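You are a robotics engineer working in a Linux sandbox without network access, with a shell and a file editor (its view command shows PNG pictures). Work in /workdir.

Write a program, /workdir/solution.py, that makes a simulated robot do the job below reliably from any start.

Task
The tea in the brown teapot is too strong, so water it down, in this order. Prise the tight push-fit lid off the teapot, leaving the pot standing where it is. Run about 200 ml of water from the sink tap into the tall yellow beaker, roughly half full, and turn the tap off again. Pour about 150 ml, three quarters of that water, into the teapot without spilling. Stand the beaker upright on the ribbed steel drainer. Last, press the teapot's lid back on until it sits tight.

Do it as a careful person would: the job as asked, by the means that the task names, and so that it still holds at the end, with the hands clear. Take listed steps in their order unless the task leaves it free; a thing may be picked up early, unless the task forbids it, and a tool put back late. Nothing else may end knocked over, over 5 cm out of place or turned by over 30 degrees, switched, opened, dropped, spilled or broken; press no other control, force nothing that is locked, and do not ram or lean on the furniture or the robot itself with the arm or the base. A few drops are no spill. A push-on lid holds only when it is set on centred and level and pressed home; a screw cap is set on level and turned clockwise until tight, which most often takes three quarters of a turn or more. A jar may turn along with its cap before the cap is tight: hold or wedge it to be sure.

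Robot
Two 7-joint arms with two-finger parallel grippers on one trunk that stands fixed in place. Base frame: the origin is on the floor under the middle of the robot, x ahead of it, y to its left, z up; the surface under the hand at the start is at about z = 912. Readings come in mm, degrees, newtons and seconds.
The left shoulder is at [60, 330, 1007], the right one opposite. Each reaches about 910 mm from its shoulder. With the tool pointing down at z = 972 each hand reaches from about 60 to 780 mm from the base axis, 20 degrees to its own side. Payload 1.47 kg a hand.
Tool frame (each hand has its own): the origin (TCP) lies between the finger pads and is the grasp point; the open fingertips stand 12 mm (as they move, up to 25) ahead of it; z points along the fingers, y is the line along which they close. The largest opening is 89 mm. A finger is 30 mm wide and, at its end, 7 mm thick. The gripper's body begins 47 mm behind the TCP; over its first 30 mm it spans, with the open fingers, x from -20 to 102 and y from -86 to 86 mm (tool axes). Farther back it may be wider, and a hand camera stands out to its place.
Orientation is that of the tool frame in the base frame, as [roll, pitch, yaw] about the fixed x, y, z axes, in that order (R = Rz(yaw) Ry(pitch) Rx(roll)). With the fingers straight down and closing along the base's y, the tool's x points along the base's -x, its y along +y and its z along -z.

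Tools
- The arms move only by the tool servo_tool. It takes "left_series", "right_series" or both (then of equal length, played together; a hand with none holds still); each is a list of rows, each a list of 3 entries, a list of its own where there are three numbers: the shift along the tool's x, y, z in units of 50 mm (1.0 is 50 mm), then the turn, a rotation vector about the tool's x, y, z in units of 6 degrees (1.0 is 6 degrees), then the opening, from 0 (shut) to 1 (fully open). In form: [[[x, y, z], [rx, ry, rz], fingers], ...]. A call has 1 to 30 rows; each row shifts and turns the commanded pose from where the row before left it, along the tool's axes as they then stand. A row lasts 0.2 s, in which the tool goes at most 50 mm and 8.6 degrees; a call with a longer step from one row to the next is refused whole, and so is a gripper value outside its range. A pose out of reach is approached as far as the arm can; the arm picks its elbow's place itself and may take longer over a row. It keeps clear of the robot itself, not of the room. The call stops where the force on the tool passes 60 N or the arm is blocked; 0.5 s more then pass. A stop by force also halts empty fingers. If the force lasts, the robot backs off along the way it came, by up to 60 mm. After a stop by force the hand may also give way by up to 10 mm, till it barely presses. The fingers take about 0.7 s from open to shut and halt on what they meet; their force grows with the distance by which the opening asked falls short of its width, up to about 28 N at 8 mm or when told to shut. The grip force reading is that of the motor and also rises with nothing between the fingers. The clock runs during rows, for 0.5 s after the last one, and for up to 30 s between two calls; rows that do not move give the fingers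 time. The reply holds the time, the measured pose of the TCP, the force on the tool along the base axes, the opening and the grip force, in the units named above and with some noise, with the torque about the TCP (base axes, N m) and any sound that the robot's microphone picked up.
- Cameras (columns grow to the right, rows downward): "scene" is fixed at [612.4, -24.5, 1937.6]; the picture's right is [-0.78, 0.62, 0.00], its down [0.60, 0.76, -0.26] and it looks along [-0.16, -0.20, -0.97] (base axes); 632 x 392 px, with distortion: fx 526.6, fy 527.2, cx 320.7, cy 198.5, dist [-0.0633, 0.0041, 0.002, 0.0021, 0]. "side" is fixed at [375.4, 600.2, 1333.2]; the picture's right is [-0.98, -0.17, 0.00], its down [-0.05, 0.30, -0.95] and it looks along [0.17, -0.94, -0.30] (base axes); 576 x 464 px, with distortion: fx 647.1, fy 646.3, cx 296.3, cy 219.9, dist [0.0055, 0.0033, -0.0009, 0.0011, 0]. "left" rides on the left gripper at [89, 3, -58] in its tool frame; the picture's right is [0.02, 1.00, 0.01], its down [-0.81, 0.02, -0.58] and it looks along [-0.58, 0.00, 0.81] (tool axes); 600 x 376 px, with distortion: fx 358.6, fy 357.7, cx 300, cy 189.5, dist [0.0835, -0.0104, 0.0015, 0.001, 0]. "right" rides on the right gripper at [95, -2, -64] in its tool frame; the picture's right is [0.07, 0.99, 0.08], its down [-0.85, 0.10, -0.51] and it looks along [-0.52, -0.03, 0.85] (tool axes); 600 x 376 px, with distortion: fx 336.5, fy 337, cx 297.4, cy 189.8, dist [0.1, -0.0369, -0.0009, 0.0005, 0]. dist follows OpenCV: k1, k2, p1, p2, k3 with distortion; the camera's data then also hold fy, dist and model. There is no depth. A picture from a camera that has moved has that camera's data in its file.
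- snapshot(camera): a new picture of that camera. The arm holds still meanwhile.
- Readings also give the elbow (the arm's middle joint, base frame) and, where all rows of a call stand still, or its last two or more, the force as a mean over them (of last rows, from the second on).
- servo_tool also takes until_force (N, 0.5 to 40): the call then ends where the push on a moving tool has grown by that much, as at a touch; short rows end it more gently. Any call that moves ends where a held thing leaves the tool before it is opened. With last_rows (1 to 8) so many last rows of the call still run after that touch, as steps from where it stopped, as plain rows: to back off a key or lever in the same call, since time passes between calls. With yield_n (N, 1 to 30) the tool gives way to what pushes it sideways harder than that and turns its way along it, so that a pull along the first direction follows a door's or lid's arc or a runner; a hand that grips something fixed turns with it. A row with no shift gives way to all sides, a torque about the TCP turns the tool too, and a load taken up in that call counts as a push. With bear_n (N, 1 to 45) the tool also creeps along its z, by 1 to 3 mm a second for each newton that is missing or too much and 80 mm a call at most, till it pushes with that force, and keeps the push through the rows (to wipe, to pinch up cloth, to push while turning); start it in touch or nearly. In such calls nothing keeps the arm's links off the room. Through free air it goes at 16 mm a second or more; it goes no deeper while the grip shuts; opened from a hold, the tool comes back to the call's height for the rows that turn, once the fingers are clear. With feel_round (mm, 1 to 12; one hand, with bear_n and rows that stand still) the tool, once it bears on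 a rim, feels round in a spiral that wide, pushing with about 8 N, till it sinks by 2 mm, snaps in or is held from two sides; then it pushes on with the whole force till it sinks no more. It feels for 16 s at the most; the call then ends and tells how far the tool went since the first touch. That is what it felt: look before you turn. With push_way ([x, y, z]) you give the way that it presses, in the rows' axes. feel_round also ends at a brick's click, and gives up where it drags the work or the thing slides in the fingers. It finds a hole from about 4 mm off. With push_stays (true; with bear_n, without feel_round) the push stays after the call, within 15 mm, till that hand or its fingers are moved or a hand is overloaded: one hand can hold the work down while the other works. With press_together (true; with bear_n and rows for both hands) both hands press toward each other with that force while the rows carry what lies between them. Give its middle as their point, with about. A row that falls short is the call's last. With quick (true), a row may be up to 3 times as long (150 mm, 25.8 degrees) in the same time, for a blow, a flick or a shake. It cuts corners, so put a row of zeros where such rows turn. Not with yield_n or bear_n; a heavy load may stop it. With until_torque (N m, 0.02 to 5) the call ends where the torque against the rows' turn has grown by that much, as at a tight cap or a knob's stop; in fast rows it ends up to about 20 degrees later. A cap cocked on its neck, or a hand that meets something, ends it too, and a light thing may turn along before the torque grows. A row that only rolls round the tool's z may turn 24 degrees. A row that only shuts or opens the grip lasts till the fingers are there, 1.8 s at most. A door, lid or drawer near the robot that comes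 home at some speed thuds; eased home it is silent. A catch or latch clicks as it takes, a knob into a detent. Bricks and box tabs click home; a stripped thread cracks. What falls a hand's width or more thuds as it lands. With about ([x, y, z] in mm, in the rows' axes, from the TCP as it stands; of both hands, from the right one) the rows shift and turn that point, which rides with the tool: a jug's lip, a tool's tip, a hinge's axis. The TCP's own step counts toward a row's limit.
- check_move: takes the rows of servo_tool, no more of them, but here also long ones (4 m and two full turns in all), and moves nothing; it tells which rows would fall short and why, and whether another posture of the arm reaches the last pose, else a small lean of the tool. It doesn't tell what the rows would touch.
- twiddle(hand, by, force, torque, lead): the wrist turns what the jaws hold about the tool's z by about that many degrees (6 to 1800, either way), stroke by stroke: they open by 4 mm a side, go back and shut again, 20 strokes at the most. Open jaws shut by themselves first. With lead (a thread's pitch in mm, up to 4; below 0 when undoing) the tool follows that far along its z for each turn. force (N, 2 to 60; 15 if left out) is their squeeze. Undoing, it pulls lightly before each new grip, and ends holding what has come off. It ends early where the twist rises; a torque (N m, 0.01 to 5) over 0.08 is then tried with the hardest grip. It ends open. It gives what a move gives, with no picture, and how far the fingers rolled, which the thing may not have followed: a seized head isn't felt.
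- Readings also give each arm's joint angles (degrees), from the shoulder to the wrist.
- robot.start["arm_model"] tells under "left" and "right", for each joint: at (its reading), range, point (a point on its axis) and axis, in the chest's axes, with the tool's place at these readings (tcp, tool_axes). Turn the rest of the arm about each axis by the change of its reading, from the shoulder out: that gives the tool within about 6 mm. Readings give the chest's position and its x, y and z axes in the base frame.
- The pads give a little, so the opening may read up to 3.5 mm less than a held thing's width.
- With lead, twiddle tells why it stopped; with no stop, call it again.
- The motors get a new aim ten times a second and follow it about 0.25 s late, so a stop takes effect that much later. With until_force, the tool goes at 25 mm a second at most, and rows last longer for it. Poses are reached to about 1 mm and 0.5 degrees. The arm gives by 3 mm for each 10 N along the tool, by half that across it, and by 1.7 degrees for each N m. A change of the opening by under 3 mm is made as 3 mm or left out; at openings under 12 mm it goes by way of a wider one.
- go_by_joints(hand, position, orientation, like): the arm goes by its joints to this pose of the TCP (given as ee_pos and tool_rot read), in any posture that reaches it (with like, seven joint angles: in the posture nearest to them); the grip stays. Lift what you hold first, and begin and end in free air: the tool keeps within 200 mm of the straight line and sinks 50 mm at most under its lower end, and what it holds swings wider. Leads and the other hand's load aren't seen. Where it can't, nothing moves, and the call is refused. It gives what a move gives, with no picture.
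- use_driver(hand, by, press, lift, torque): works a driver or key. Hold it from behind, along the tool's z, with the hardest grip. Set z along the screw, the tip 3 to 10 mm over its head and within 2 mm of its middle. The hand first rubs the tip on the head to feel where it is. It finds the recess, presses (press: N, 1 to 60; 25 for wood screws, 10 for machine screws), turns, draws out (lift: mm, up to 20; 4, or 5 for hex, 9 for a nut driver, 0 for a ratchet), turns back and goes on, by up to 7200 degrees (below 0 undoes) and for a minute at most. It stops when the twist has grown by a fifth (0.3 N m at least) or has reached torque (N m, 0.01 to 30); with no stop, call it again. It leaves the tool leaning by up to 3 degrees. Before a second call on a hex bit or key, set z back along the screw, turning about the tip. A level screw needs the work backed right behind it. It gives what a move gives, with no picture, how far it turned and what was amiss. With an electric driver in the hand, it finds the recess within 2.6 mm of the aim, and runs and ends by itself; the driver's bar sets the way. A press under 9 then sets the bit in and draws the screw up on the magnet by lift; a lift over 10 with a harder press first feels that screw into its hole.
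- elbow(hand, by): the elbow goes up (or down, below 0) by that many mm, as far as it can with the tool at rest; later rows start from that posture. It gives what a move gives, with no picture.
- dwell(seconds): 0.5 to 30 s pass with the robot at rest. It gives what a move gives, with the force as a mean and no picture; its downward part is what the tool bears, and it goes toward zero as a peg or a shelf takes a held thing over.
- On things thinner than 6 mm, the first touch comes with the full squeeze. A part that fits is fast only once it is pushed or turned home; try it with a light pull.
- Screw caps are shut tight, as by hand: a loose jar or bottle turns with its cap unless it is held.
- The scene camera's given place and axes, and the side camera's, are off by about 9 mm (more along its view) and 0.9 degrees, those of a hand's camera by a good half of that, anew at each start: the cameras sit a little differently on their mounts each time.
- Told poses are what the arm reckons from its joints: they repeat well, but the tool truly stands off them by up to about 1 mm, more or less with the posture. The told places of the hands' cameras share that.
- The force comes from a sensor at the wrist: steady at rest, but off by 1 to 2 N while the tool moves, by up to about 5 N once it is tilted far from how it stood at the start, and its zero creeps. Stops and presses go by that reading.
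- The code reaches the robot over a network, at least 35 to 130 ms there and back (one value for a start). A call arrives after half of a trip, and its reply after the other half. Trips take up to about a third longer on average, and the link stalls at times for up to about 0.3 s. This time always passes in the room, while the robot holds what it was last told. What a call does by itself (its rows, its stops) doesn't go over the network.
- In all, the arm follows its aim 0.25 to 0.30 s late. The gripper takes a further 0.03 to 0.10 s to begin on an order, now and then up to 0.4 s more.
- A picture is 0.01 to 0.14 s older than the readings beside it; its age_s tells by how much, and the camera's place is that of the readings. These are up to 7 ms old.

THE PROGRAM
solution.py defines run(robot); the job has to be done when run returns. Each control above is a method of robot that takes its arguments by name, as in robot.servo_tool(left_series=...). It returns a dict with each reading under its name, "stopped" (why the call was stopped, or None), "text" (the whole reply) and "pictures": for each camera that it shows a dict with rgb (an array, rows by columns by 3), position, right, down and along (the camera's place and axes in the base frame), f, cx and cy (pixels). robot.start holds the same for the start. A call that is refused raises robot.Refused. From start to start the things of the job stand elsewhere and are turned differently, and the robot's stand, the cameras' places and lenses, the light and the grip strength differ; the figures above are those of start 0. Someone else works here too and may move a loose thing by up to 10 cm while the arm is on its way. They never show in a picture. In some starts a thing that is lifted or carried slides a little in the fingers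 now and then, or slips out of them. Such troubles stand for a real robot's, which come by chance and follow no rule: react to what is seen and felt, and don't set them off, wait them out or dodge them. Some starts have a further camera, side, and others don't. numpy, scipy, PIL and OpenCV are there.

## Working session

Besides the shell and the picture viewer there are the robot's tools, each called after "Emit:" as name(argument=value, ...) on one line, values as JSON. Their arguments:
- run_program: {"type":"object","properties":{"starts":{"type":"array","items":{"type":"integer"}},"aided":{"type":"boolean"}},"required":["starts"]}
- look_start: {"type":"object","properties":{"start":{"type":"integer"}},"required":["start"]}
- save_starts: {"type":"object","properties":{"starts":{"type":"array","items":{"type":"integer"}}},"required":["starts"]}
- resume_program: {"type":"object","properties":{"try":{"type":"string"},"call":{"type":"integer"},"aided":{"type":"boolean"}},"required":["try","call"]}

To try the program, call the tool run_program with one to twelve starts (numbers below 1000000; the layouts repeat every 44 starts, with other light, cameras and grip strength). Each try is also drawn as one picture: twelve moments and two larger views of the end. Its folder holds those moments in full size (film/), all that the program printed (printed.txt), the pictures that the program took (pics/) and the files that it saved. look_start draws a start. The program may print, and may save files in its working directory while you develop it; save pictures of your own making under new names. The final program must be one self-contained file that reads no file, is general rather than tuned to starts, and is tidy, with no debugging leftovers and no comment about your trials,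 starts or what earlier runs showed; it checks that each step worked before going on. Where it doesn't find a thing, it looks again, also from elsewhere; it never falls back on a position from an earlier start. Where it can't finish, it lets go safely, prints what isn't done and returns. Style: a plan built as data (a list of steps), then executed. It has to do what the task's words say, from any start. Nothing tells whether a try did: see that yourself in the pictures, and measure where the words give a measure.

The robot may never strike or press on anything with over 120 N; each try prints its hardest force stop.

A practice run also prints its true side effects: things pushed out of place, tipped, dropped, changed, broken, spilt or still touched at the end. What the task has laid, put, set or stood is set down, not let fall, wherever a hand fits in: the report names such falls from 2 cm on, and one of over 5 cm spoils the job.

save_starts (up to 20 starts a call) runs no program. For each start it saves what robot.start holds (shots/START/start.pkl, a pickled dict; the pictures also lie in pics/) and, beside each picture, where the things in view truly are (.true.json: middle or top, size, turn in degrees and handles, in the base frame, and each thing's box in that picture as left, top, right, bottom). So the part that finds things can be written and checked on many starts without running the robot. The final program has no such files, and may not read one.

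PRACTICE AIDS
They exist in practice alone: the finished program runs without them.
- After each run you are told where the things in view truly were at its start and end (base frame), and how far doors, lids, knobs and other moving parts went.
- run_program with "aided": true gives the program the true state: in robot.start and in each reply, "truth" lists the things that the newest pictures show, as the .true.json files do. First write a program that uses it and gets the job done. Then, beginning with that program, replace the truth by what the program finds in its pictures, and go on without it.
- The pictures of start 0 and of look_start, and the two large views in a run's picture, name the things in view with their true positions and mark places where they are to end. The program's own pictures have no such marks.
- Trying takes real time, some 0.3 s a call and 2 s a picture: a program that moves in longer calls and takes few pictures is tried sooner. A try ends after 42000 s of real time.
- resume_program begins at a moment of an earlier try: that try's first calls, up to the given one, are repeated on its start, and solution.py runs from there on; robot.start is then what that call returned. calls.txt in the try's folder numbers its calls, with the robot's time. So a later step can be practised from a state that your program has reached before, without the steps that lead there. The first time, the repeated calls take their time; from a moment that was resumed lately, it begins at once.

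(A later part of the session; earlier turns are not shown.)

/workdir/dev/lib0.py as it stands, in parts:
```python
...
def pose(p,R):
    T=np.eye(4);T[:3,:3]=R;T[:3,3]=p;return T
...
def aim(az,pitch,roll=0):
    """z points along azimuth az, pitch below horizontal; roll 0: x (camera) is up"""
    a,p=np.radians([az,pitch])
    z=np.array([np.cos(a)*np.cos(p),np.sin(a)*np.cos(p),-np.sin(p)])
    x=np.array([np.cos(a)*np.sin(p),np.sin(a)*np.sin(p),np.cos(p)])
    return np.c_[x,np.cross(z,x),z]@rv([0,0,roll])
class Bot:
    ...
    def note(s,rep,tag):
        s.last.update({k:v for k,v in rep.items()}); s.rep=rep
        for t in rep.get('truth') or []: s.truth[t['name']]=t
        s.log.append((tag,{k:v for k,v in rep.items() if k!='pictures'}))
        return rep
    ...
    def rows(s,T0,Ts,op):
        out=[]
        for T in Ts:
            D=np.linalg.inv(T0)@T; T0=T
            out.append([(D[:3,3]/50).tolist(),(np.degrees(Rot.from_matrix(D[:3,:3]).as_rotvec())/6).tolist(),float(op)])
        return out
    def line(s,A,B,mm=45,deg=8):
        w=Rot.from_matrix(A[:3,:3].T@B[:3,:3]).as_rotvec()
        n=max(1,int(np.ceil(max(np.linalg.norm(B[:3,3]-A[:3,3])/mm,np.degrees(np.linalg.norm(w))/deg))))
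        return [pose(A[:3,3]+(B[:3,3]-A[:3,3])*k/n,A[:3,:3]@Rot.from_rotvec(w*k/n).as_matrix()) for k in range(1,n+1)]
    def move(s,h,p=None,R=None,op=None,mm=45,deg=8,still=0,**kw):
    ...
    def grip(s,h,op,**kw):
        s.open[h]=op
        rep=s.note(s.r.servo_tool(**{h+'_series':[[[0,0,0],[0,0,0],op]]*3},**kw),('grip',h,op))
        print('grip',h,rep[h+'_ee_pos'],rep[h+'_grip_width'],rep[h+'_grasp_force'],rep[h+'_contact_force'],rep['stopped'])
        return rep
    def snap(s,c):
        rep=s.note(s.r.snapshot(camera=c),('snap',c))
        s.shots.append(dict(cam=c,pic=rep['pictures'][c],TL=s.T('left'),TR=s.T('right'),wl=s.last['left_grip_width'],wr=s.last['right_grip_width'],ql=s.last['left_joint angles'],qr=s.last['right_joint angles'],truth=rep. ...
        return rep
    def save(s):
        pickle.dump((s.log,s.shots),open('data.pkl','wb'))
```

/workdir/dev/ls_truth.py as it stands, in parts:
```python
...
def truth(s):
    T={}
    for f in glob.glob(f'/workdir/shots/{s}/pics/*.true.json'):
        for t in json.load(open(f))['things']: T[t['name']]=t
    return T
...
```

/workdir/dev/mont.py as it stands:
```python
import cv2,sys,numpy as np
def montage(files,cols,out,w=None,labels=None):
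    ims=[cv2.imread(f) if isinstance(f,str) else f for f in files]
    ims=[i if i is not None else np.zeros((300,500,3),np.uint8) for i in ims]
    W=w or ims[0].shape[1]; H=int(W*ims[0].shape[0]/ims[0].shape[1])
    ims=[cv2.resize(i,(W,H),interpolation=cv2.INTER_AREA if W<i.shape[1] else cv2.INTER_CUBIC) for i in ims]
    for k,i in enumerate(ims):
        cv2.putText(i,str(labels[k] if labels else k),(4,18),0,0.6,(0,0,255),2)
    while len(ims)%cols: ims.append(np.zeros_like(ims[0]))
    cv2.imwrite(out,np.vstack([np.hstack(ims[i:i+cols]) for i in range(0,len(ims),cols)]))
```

View /workdir/runs/004_start0/film.png

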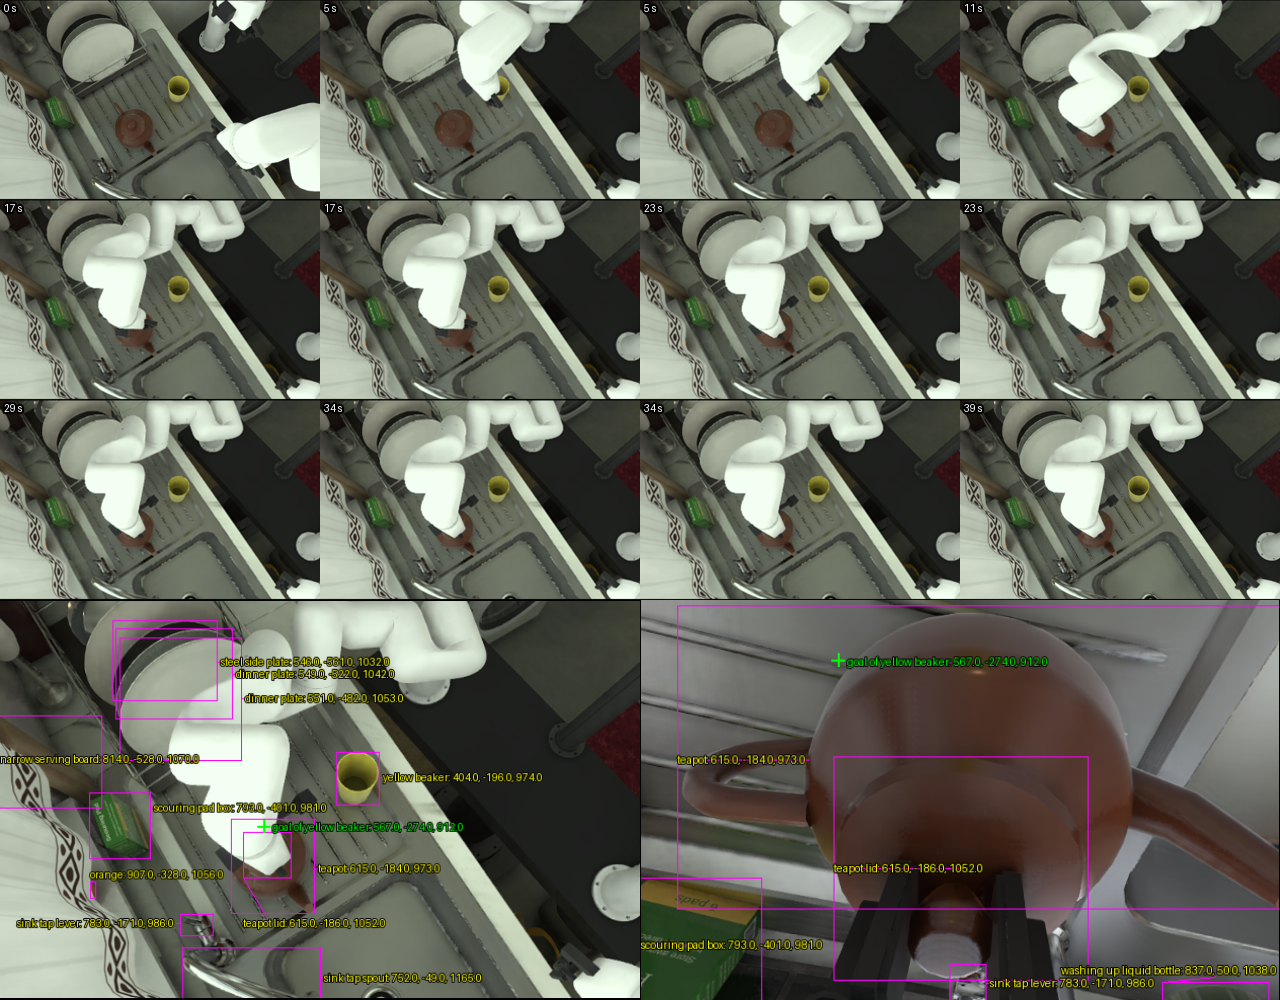

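```bash
cd /workdir; python3 -c "
import sys;sys.path.insert(0,'dev')
from mont import *
r='runs/004_start0/pics/'
montage([r+f'{n:03d}_right.png' for n in (4,6,8,12,26,29)],3,'/tmp/a.png',600)
import cv2
montage([cv2.imread(r+f'{n:03d}_side.png')[0:360,80:440] for n in (9,16,20,30,42)],5,'/tmp/b.png',380)
"
```

```text
(no output)
```

View /tmp/a.png

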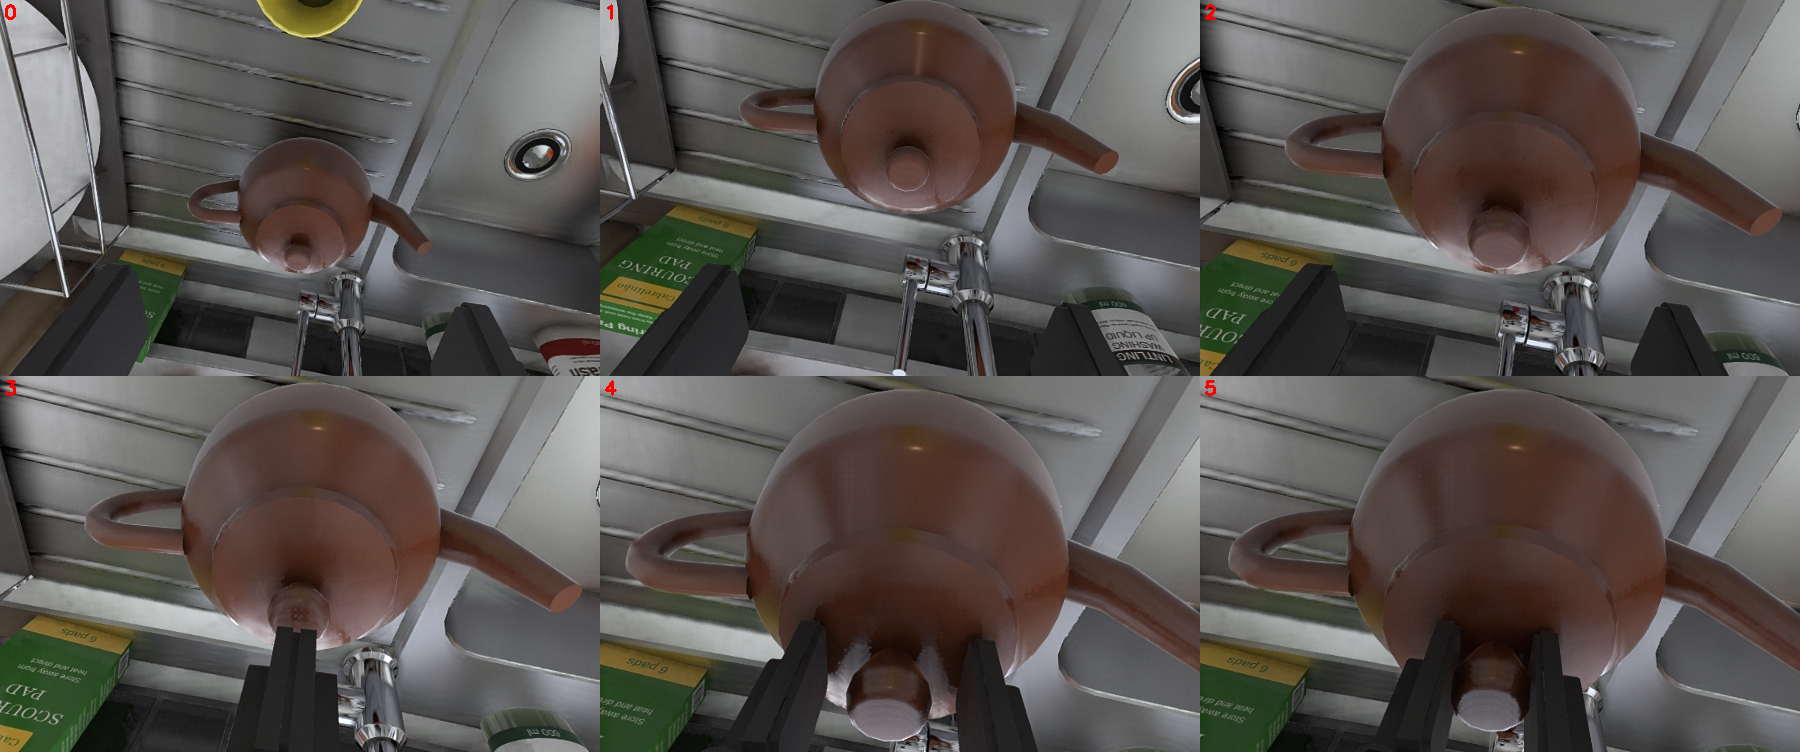

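View /tmp/b.png

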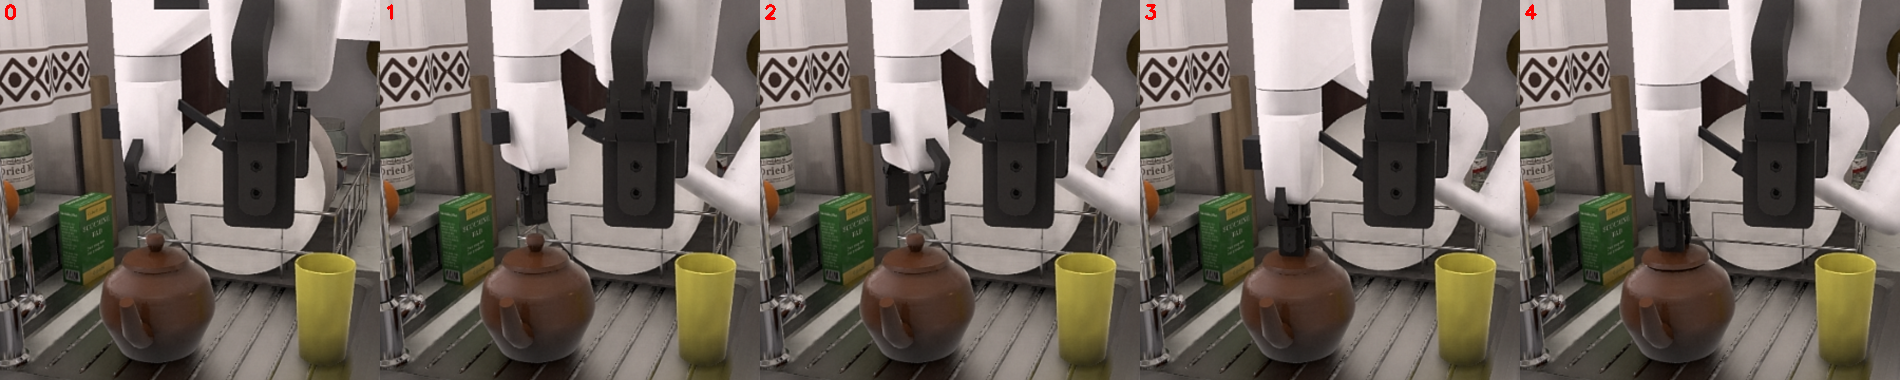

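```bash
cd /workdir; cat > dev/kin0.py <<'E'
def skew(a): return np.array([[0,-a[2],a[1]],[a[2],0,-a[0]],[-a[1],a[0],0]])
class Arm:
    def __init__(s,start,h):
        m=start['arm_model'][h]; s.q0=np.array(m['at']); s.lim=np.array(m['range'])
        s.p=np.array(m['point'])+start['chest position']; s.a=np.array(m['axis']); s.a/=np.linalg.norm(s.a,axis=1)[:,None]
        s.M=pose(np.array(m['tcp'])+start['chest position'],Rot.from_matrix(np.array(m['tool_axes']).T).as_matrix())
        s.K=[skew(a) for a in s.a]
    def fk(s,q):
        T=np.eye(4);P=[];A=[]
        for i,d in enumerate(np.radians(np.array(q)-s.q0)):
            P.append(T[:3,:3]@s.p[i]+T[:3,3]);A.append(T[:3,:3]@s.a[i])
            R=np.eye(3)+np.sin(d)*s.K[i]+(1-np.cos(d))*s.K[i]@s.K[i]
            T=T@pose(s.p[i]-R@s.p[i],R)
        T=T@s.M;P=np.array(P);A=np.array(A)
        J=np.vstack([np.cross(A,T[:3,3]-P).T/1000,A.T])
        return T,J,P
    def ik(s,G,q,n=30,lam=1e-2):
        q=np.array(q,float)
        for _ in range(n):
            T,J,P=s.fk(q)
            e=np.r_[(G[:3,3]-T[:3,3])/1000,Rot.from_matrix(G[:3,:3]@T[:3,:3].T).as_rotvec()]
            if np.abs(e).max()<1e-4: break
            d=J.T@np.linalg.solve(J@J.T+lam**2*np.eye(6),e)
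            q=np.clip(q+np.degrees(d)*min(1,.3/np.abs(d).max()),s.lim[:,0],s.lim[:,1])
        return q,np.abs(e).max()
E
cat > /tmp/t.py <<'E'
exec(open('dev/lib0.py').read());exec(open('dev/kin0.py').read())
log,shots=pickle.load(open('runs/004_start0/data.pkl','rb'))
st=log[0][1]; arms={h:Arm(st,h) for h in('left','right')}
q={h:st[h+'_joint angles'] for h in arms}
for tag,r in log:
    if tag[0]=='move':
        h=tag[1];a=arms[h];T0=a.fk(q[h])[0];T1=a.fk(r[h+'_joint angles'])[0]
        qq=q[h]
        for G in Bot.line(None,T0,T1,10,2): qq,e=a.ik(G,qq)
        print(h,T1[:3,3]-r[h+'_ee_pos'],qq,np.array(r[h+'_joint angles']))
        q[h]=r[h+'_joint angles']
E
python3 /tmp/t.py
cat > dev/e2.py <<'E'
def run(robot):
    b=Bot(robot)
    def steps(h,p,R,n=2):
        A=b.T(h);Ts=b.line(A,pose(p,R)); rows=b.rows(A,Ts,1)
        for i in range(0,len(rows),n):
            rep=b.note(robot.servo_tool(**{h+'_series':rows[i:i+n]}),('move',h,Ts[min(i+n,len(Ts))-1]))
        print(h,p,rep[h+'_ee_pos'],rep[h+'_joint angles'],rep[h+'_elbow'],rep['stopped'])
    try:
        b.move('left',[380,250,1250])
        for h in ('left','right'):
            sg=-1 if h=='left' else 1
            rep=b.note(robot.servo_tool(**{h+'_series':[[[0,0,0],[0,0,sg*20/6],1]]*9}),('move',h,None))
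            print(rep[h+'_joint angles'],rep[h+'_tool_rot'])
        steps('right',[420,-230,1230],aim(15,75)); b.snap('right')
        steps('right',[500,-230,1180],aim(15,60)); b.snap('right')
        steps('right',[600,-200,1180],aim(20,30)); b.snap('right')
        steps('right',[680,-200,1130],aim(15,10)); b.snap('right'); b.snap('side'); b.snap('scene')
        steps('right',[500,-230,1180],aim(15,60))
        steps('right',[380,-200,1180],aim(15,90)); b.snap('right')
        steps('right',[300,-350,1200],aim(0,90))
        steps('left',[420,100,1200],aim(-40,60)); b.snap('left')
        steps('left',[500,-20,1150],aim(-55,30)); b.snap('left')
        steps('left',[540,-40,1050],aim(-60,10)); b.snap('left'); b.snap('side'); b.snap('scene')
        steps('left',[410,-80,1020],aim(-90,15)); b.snap('left'); b.snap('side'); b.snap('scene')
        steps('left',[540,0,1050],aim(-60,15))
        steps('left',[600,80,1080],aim(-25,15)); b.snap('left')
        steps('left',[640,70,1060],aim(-25,0)); b.snap('left'); b.snap('side'); b.snap('scene')
        steps('left',[560,0,1120],aim(-50,0))
        steps('left',[560,0,1120],aim(-50,0,80));b.snap('side'); b.snap('scene')
        steps('left',[560,0,1120],aim(-50,0,-80))
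        steps('left',[560,0,1120],aim(-50,0))
        steps('left',[560,0,1120],aim(-50,90))
        for i in range(3):
            rep=b.grip('left',1); print(rep['left_joint angles'])
        rep=b.note(robot.elbow(hand='left',by=-60),'elbow'); print(rep['text'])
        steps('left',[500,50,1160],aim(-50,70))
    finally: b.save()
E
cat dev/lib0.py dev/e2.py > solution.py
```

```text
left [-0.16  0.3  -0.08] [  11.21  -10.3     1.09   79.9     0.22  110.4  -167.52] [  10.7  -10.3    1.5   79.9    0.3  110.4 -167.6]
right [-0.04 -0.25 -0.02] [  50.29    6.21  -35.93   67.1     3.83  107.71 -164.26] [  48.8    6.1  -34.2   67.1    3.6  107.7 -164.1]
right [-0.48 -0.02 -0.06] [  29.51   33.96  -34.19   39.88   19.49  109.96 -172.91] [  28.8   33.7  -32.4   39.9   18.4  109.8 -172.5]
right [-0.38 -0.4  -0.28] [  37.62   24.97  -34.27   64.97   13.79   93.83 -172.98] [  39.6   25.6  -37.5   64.9   15.3   94.1 -173.8]
right [-0.35 -0.15 -0.08] [ -25.42   59.54  106.52   60.22  -68.94  117.7  -175.  ] [ -20.3   69.2  122.7   59.5  -86.4  128.  -174.9]
right [-0.39  0.71  0.26] [ -20.6    68.89  122.17   59.47  -85.79  127.69 -133.85] [ -21.    68.3  121.1   59.5  -84.6  127.  -133.9]
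right [-0.33 -0.23  0.02] [ -25.16   73.85  121.16   68.52  -84.58  124.47 -130.75] [ -24.8   74.4  122.    68.5  -85.5  125.1 -130.7]
```

Emit:
run_program(starts=[0], aided=true)

```text
start 0: the program ran to its end; ended at 92 s after 93 calls; force stops 0; side effects: none; picture: runs/005_start0/film.png
truly, at the start (base frame, mm): teapot middle [615.0, -184.0, 973.0], turned -90.0 degrees; yellow beaker middle [404.0, -196.0, 974.0], turned 179.0 degrees; sink drainer top [567.0, -274.0, 912.0], turned -97.0 degrees; sink tap spout middle [752.0, -49.0, 1165.0], turned to -52.0 degrees (shut 0.0, open 60.0); teapot lid middle [615.0, -186.0, 1048.0], turned -90.0 degrees; washing up liquid bottle middle [837.0, 50.0, 1038.0], turned -81.0 degrees
truly, at the end (base frame, mm): teapot middle [615.0, -184.0, 973.0], turned -90.0 degrees; yellow beaker middle [404.0, -196.0, 974.0], turned 179.0 degrees; sink drainer top [567.0, -274.0, 912.0], turned -97.0 degrees; sink tap spout middle [752.0, -49.0, 1165.0], turned to -52.0 degrees (shut 0.0, open 60.0); teapot lid middle [615.0, -186.0, 1048.0], turned -90.0 degrees; dinner plate middle [549.0, -464.0, 1053.0], turned -97.0 degrees; dinner plate middle [544.0, -503.0, 1042.0], turned -97.0 degrees; steel side plate middle [539.0, -543.0, 1032.0], turned -97.0 degrees; washing up liquid bottle middle [837.0, 50.0, 1038.0], turned -81.0 degrees; dinner plate middle [534.0, -589.0, 1052.0], turned -97.0 degrees; sink tap lever middle [783.0, -171.0, 986.0], turned to 0.0 degrees (shut 0.0, open 40.0); hand wash bottle middle [836.0, 225.0, 1040.0], turned -87.0 degrees
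truly, parts that move: sink tap spout turns from 0 (shut) to 60 (open) degrees: -52 at the start, -52 to -52 on the way, -52 at the end; sink tap lever turns from 0 (shut) to 40 (open) degrees: 0 at the start, 0 to 0 on the way, 0 at the end
.0, 116.9, 22.7, 66.3, -24.0] [-57.0, 309.0, 1280.1] None
left [500, -20, 1150] [500.3, -21.2, 1149.9] [22.2, -14.9, 14.5, 125.8, 65.0, 20.6, -69.8] [30.9, 327.9, 1302.9] None
left [540, -40, 1050] [540.1, -39.4, 1051.2] [25.0, 0.7, 5.8, 126.8, 128.9, 37.9, -141.5] [107.9, 301.9, 1299.0] None
left [410, -80, 1020] [411.1, -80.0, 1019.6] [25.3, -2.4, 6.6, 134.4, 100.8, 56.7, -130.5] [92.9, 308.1, 1302.1] None
left [540, 0, 1050] [538.9, -1.3, 1050.1] [22.1, -3.3, 5.1, 129.5, 117.3, 36.6, -132.2] [91.0, 311.9, 1303.0] None
left [600, 80, 1080] [600.8, 82.5, 1079.7] [15.7, -3.3, 9.0, 120.0, 175.0, 11.5, -175.2] [91.0, 313.0, 1301.9] None
left [640, 70, 1060] [600.7, 82.4, 1079.9] [15.8, -3.3, 9.0, 120.0, 174.9, 11.5, -175.1] [91.0, 312.9, 1303.0] None
left [560, 0, 1120] [559.5, -0.7, 1120.4] [20.5, -6.0, 7.4, 128.3, 143.1, 38.8, -148.8] [78.0, 315.9, 1304.2] None
left [560, 0, 1120] [560.8, 1.5, 1120.9] [-67.0, -68.8, 75.1, 135.8, 156.6, 74.3, -175.2] [1.9, 62.9, 1126.0] None
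left [560, 0, 1120] [559.4, -0.4, 1119.3] [-43.2, -17.6, 66.7, 130.6, 143.4, 47.9, -55.6] [43.0, 248.0, 1293.1] None
left [560, 0, 1120] [560.3, 0.3, 1120.2] [-58.6, -41.0, 75.0, 133.2, 147.1, 61.6, -116.7] [9.0, 148.1, 1237.0] None
left [560, 0, 1120] [560.2, 0.7, 1120.0] [-117.7, -49.1, 99.4, 44.0, 53.6, 112.4, -35.6] [210.9, 153.0, 1192.1] None
grip left [559.6, -0.1, 1119.8] 88.8 0.1 [0.1, 0.2, 0.3] None
[-117.6, -49.0, 99.5, 44.1, 53.6, 112.4, -35.6]
grip left [559.6, -0.1, 1119.8] 88.8 0.0 [0.1, 0.0, 0.5] None
[-117.6, -49.0, 99.5, 44.1, 53.6, 112.4, -35.6]
grip left [559.6, -0.1, 1119.8] 88.8 0.0 [0.1, 0.1, 0.3] None
[-117.6, -49.0, 99.5, 44.1, 53.6, 112.4, -35.6]
t: 89.5
left_ee_pos: [560.0, -0.2, 1119.4]
left_tool_rot: [-179.6, 0.0, -49.9]
left_contact_force: [-0.2, -0.2, 0.1]
left_ft_torque: [0.02, -0.02, -0.02]
left_grip_width: 88.8
left_grasp_force: 0.0
left_joint angles: [-129.2, -72.9, 34.3, 43.7, 123.9, 139.1, -36.1]
left_elbow: [252.0, 142.0, 1135.2]
right_ee_pos: [300.4, -349.0, 1199.4]
right_tool_rot: [179.9, 0.0, -0.1]
right_contact_force: [-0.3, -0.2, -0.5]
right_ft_torque: [0.02, -0.03, 0.0]
right_grip_width: 88.8
right_grasp_force: 0.1
right_joint angles: [-9.2, -38.0, 2.4, 110.6, 1.5, 107.3, -6.7]
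right_elbow: [-77.0, -306.0, 1270.1]
chest position: [-0.3, -0.2, 1006.9]
chest axes: [[1.0, 0.0, 0.0001], [0.0, 1.0, 0.0001], [-0.0001, -0.0001, 1.0]]
left [500, 50, 1160] [501.3, 50.6, 1159.9] [-116.8, -87.6, 26.8, 92.6, 117.2, 145.9, -54.5] [211.9, 81.0, 1066.0] None
```

```bash
cd /workdir; head -12 runs/005_start0/printed.txt; cat > /tmp/t.py <<'E'
exec(open('dev/lib0.py').read());exec(open('dev/kin0.py').read())
log,shots=pickle.load(open('runs/005_start0/data.pkl','rb'))
st=log[0][1]; arms={h:Arm(st,h) for h in('left','right')}
q={h:st[h+'_joint angles'] for h in arms}
out=[]
for tag,r in log:
    if tag[0]=='move':
        h=tag[1];a=arms[h];T0=a.fk(q[h])[0];T1,J,P=a.fk(r[h+'_joint angles'])
        qq=q[h]
        for G in Bot.line(None,T0,T1,10,2): qq,e=a.ik(G,qq)
        n=np.linalg.svd(J)[2][-1]; n*=np.sign(n[2])
        out.append('%s%.1f/%.0f'%(h[0],n@(np.array(r[h+'_joint angles'])-qq),np.linalg.norm(a.fk(qq)[2][3]-P[3])))
    for h in q:
        if h+'_joint angles' in r: q[h]=r[h+'_joint angles']
print(' '.join(out))
import sys;sys.path.insert(0,'dev')
from mont import *
montage([s['pic']['rgb'][...,::-1].copy() for s in shots if s['cam'] in('left','right')],4,'/tmp/a.png',480)
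montage([s['pic']['rgb'][...,::-1].copy() for s in shots if s['cam'] in('side',)]+[s['pic']['rgb'][...,::-1].copy() for s in shots if s['cam'] in('scene',)],5,'/tmp/b.png',390)
E
python3 /tmp/t.py
```

```text
move left [ 380.  250. 1250.] err [ 1.2 -1.  -0.3] 0.0 q [12.7, -17.3, 1.0, 86.5, 0.3, 110.8, -166.1] F [-0.1, -0.2, -0.1] w 88.8 None t 2.4
[-16.7, -19.4, 21.0, 86.6, 7.3, 111.6, 5.8] [180.0, 0.1, -0.1]
[13.0, -23.3, 12.0, 76.8, 5.8, 125.9, 27.7] [-180.0, 0.0, -0.2]
right [420, -230, 1230] [420.6, -230.1, 1230.0] [14.2, -25.5, 0.8, 102.1, 0.5, 88.3, -0.1] [-16.0, -349.1, 1294.1] None
right [500, -230, 1180] [499.7, -230.1, 1181.2] [15.6, -26.4, -2.5, 118.7, -0.1, 57.8, -2.1] [-20.0, -354.9, 1293.0] None
right [600, -200, 1180] [600.4, -199.7, 1179.0] [27.1, -18.5, -12.1, 130.8, 12.3, 8.0, -17.7] [26.1, -360.2, 1300.9] None
right [680, -200, 1130] [680.6, -200.2, 1131.0] [127.8, -16.0, -109.4, 129.6, 8.2, -36.5, -21.1] [159.0, -377.0, 1284.2] None
right [500, -230, 1180] [499.3, -229.6, 1178.8] [-3.6, -27.4, 11.9, 119.0, 10.2, 58.1, -9.5] [-28.0, -314.1, 1290.9] None
right [380, -200, 1180] [380.1, -199.6, 1180.9] [-2.0, -22.6, 17.2, 102.4, 6.5, 99.2, 0.1] [-6.0, -311.8, 1297.0] None
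right [300, -350, 1200] [299.8, -348.8, 1199.0] [-9.2, -38.2, 2.3, 110.9, 1.6, 107.3, -6.8] [-78.0, -305.0, 1269.9] None
left [420, 100, 1200] [420.2, 100.3, 1200.6] [-1.0, -32.8, 21.0, 116.9, 22.7, 66.3, -24.0] [-57.0, 309.0, 1280.1] None
left [500, -20, 1150] [500.3, -21.2, 1149.9] [22.2, -14.9, 14.5, 125.8, 65.0, 20.6, -69.8] [30.9, 327.9, 1302.9] None
l0.5/0 l-0.3/0 r79.9/294 r0.1/0 r0.1/0 r0.0/0 r-2.5/4 r0.1/0 r0.2/0 r0.1/0 r-0.1/0 r0.0/0 r3.3/0 r-0.5/1 r-0.2/0 r-0.1/0 r-0.4/1 r-0.4/1 r-0.3/1 r1.3/3 l-0.4/1 l-0.4/1 l-0.4/1 l-0.2/0 l-0.7/1 l-0.5/1 l-0.4/0 l-1.1/0 l0.3/0 l0.4/0 l0.2/0 l0.3/0 l0.3/0 l0.2/0 l0.3/0 l-0.4/0 l-0.3/0 l0.5/0 l0.3/0 l0.2/0 l26.4/11 l0.9/3 l-0.6/2 l0.7/3 l0.4/1 l-5.6/20 l0.3/1 l-0.4/1 l0.9/3 l-0.3/1 l-0.2/1 l-0.5/2 l-0.3/1 l1.1/3 l-0.5/1 l-0.6/2 l0.9/3 l-0.4/1 l-0.3/1 l-0.3/1 l-0.7/2 l1.0/3 l1.0/3 l-0.6/2 l0.8/2 l0.4/0 l2.0/3 l-1.4/3
```

View /tmp/a.png

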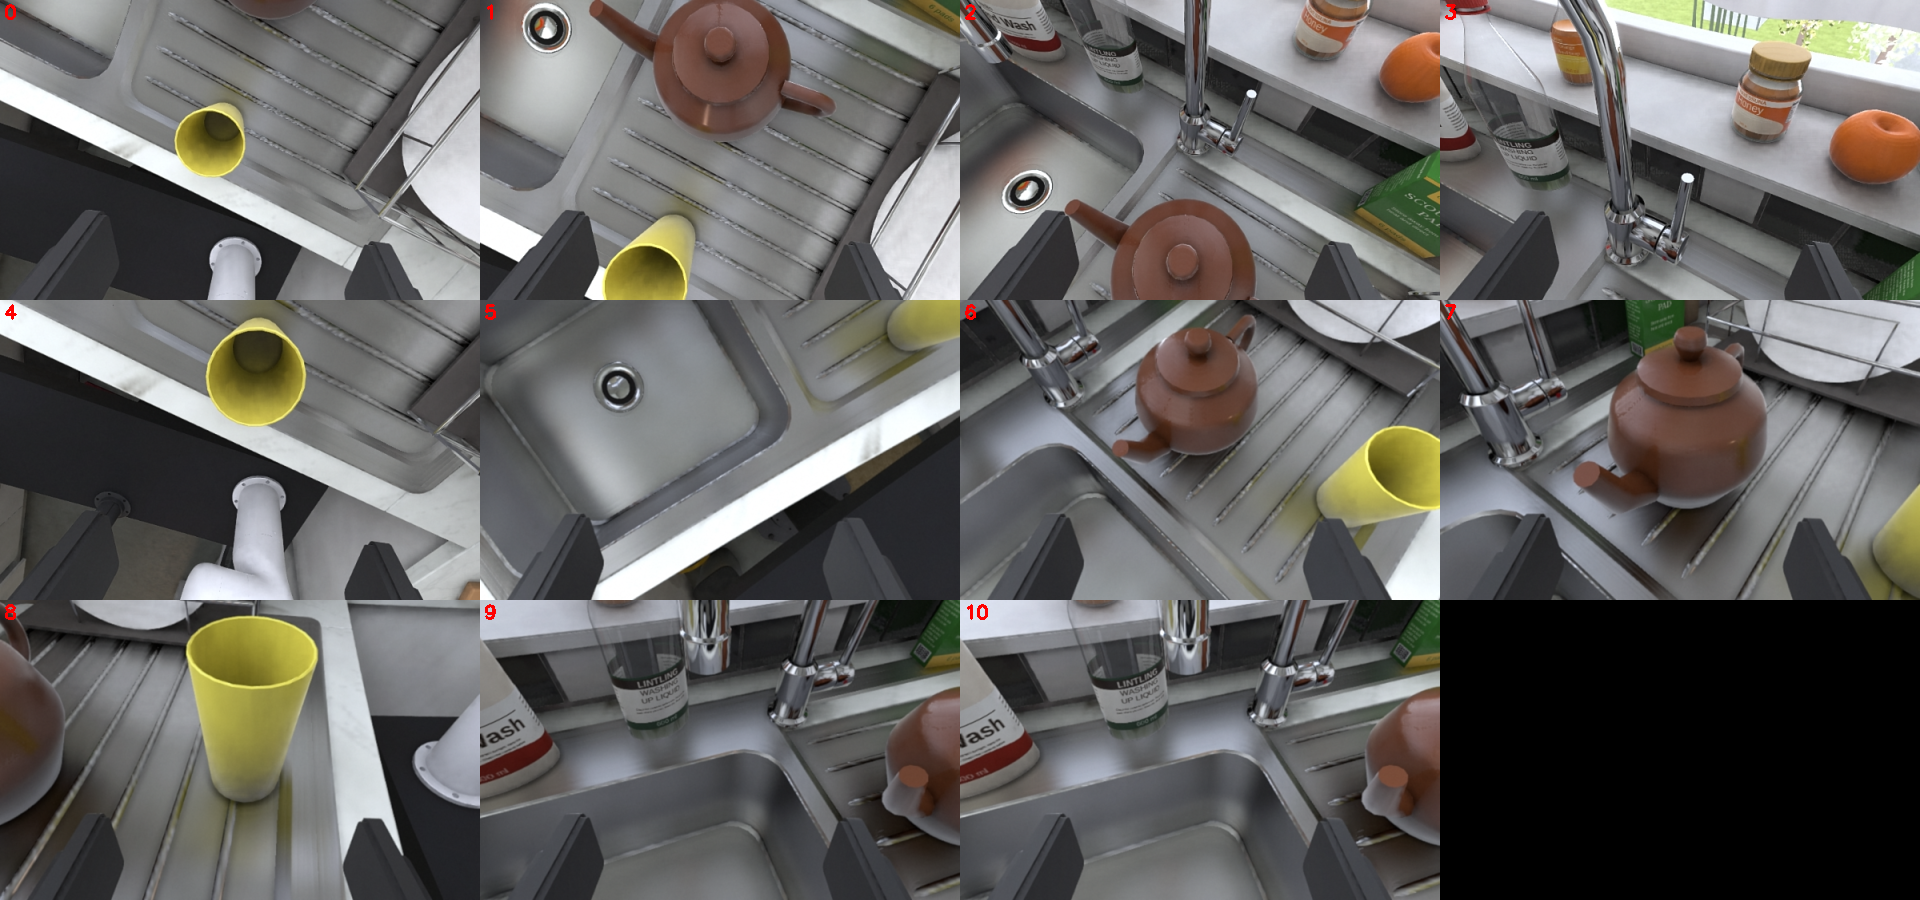

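View /tmp/b.png

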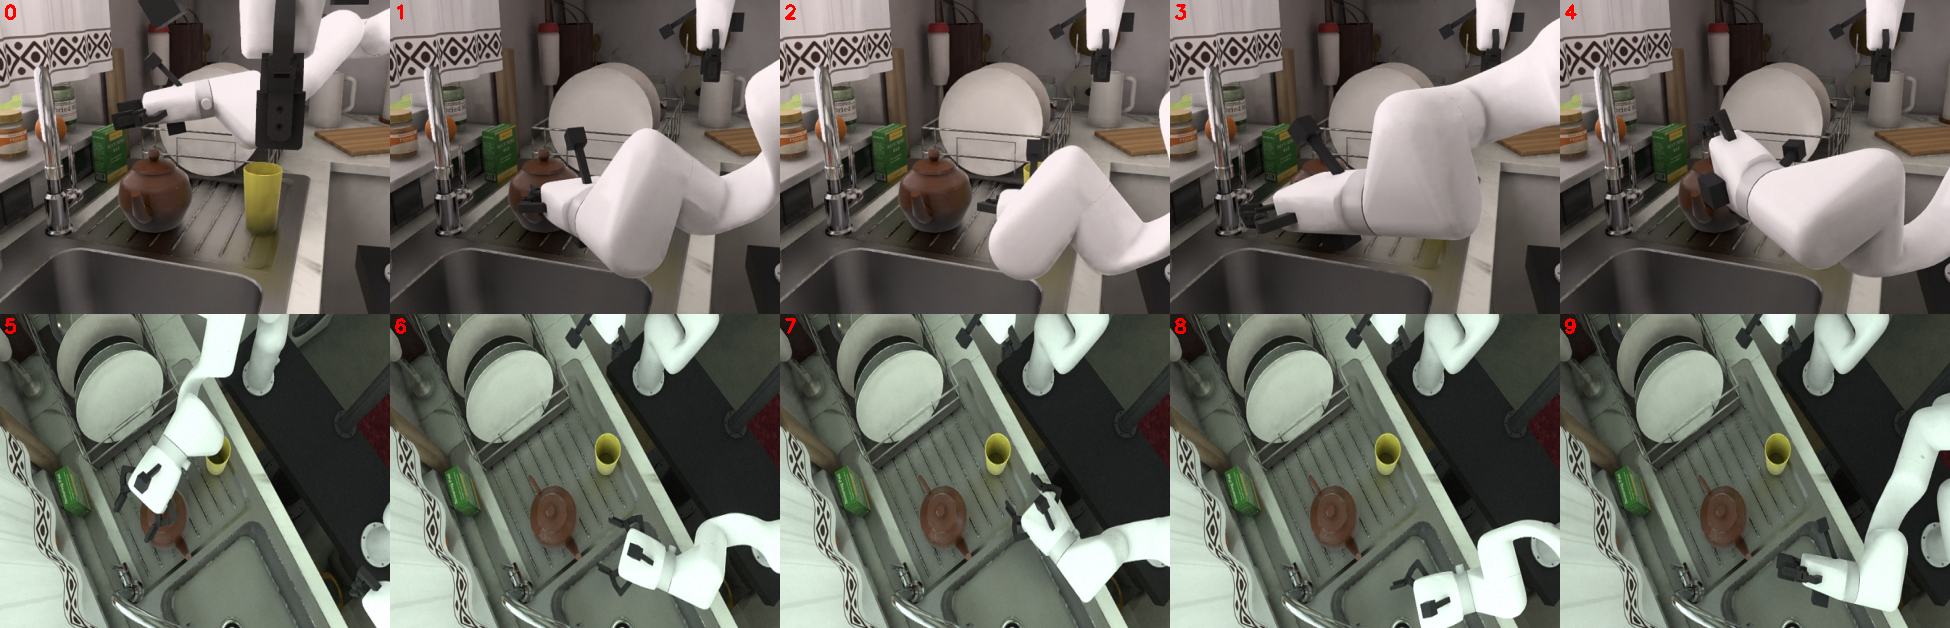

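```bash
cd /workdir; cat > dev/e3.py <<'E'
def run(robot):
    b=Bot(robot); arm=Arm(robot.start,'right')
    try:
        b.move('left',[380,250,1250])
        for h in ('left','right'):
            sg=-1 if h=='left' else 1
            rep=b.note(robot.servo_tool(**{h+'_series':[[[0,0,0],[0,0,sg*20/6],1]]*9}),('move',h,None))
        lid=b.truth['teapot lid']; k=np.array(lid['centre']); k[2]=lid['foot_top_z'][1]
        G=pose(k+[0,0,80],aim(15,90)); q,e=arm.ik(G,[15,10,0,60,0,100,0])
        rep=b.note(robot.go_by_joints(hand='right',position=G[:3,3].tolist(),orientation=Rot.from_matrix(G[:3,:3]).as_euler('xyz',degrees=True).tolist(),like=q.tolist()),'gbj')
        print(q,rep['right_joint angles'],rep['t'],rep['right_ee_pos'],G[:3,3])
        b.move('right',k+[0,0,7],op=0.5,mm=20)
        b.grip('right',0)
        def step(d):
            rep=b.note(robot.servo_tool(right_series=[[[0,0,d/50],[0,0,0],0]]+[[[0,0,0],[0,0,0],0]]*3),'up')
            print(np.array(rep['right_ee_pos'])-k,rep.get('right_mean force'),rep['right_ft_torque'],rep['right_grip_width'],rep['stopped'],b.truth['teapot']['foot_top_z'],b.truth['teapot lid']['foot_top_z'],{a:rep[a] for a in rep if 'sound' in a or 'hear' in a})
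        for i in range(10): step(-1.5)
        b.snap('right'); b.snap('side')
        for i in range(9): step(2)
    finally: b.save()
E
cat dev/lib0.py dev/kin0.py dev/e3.py > solution.py
```

```text
(no output)
```

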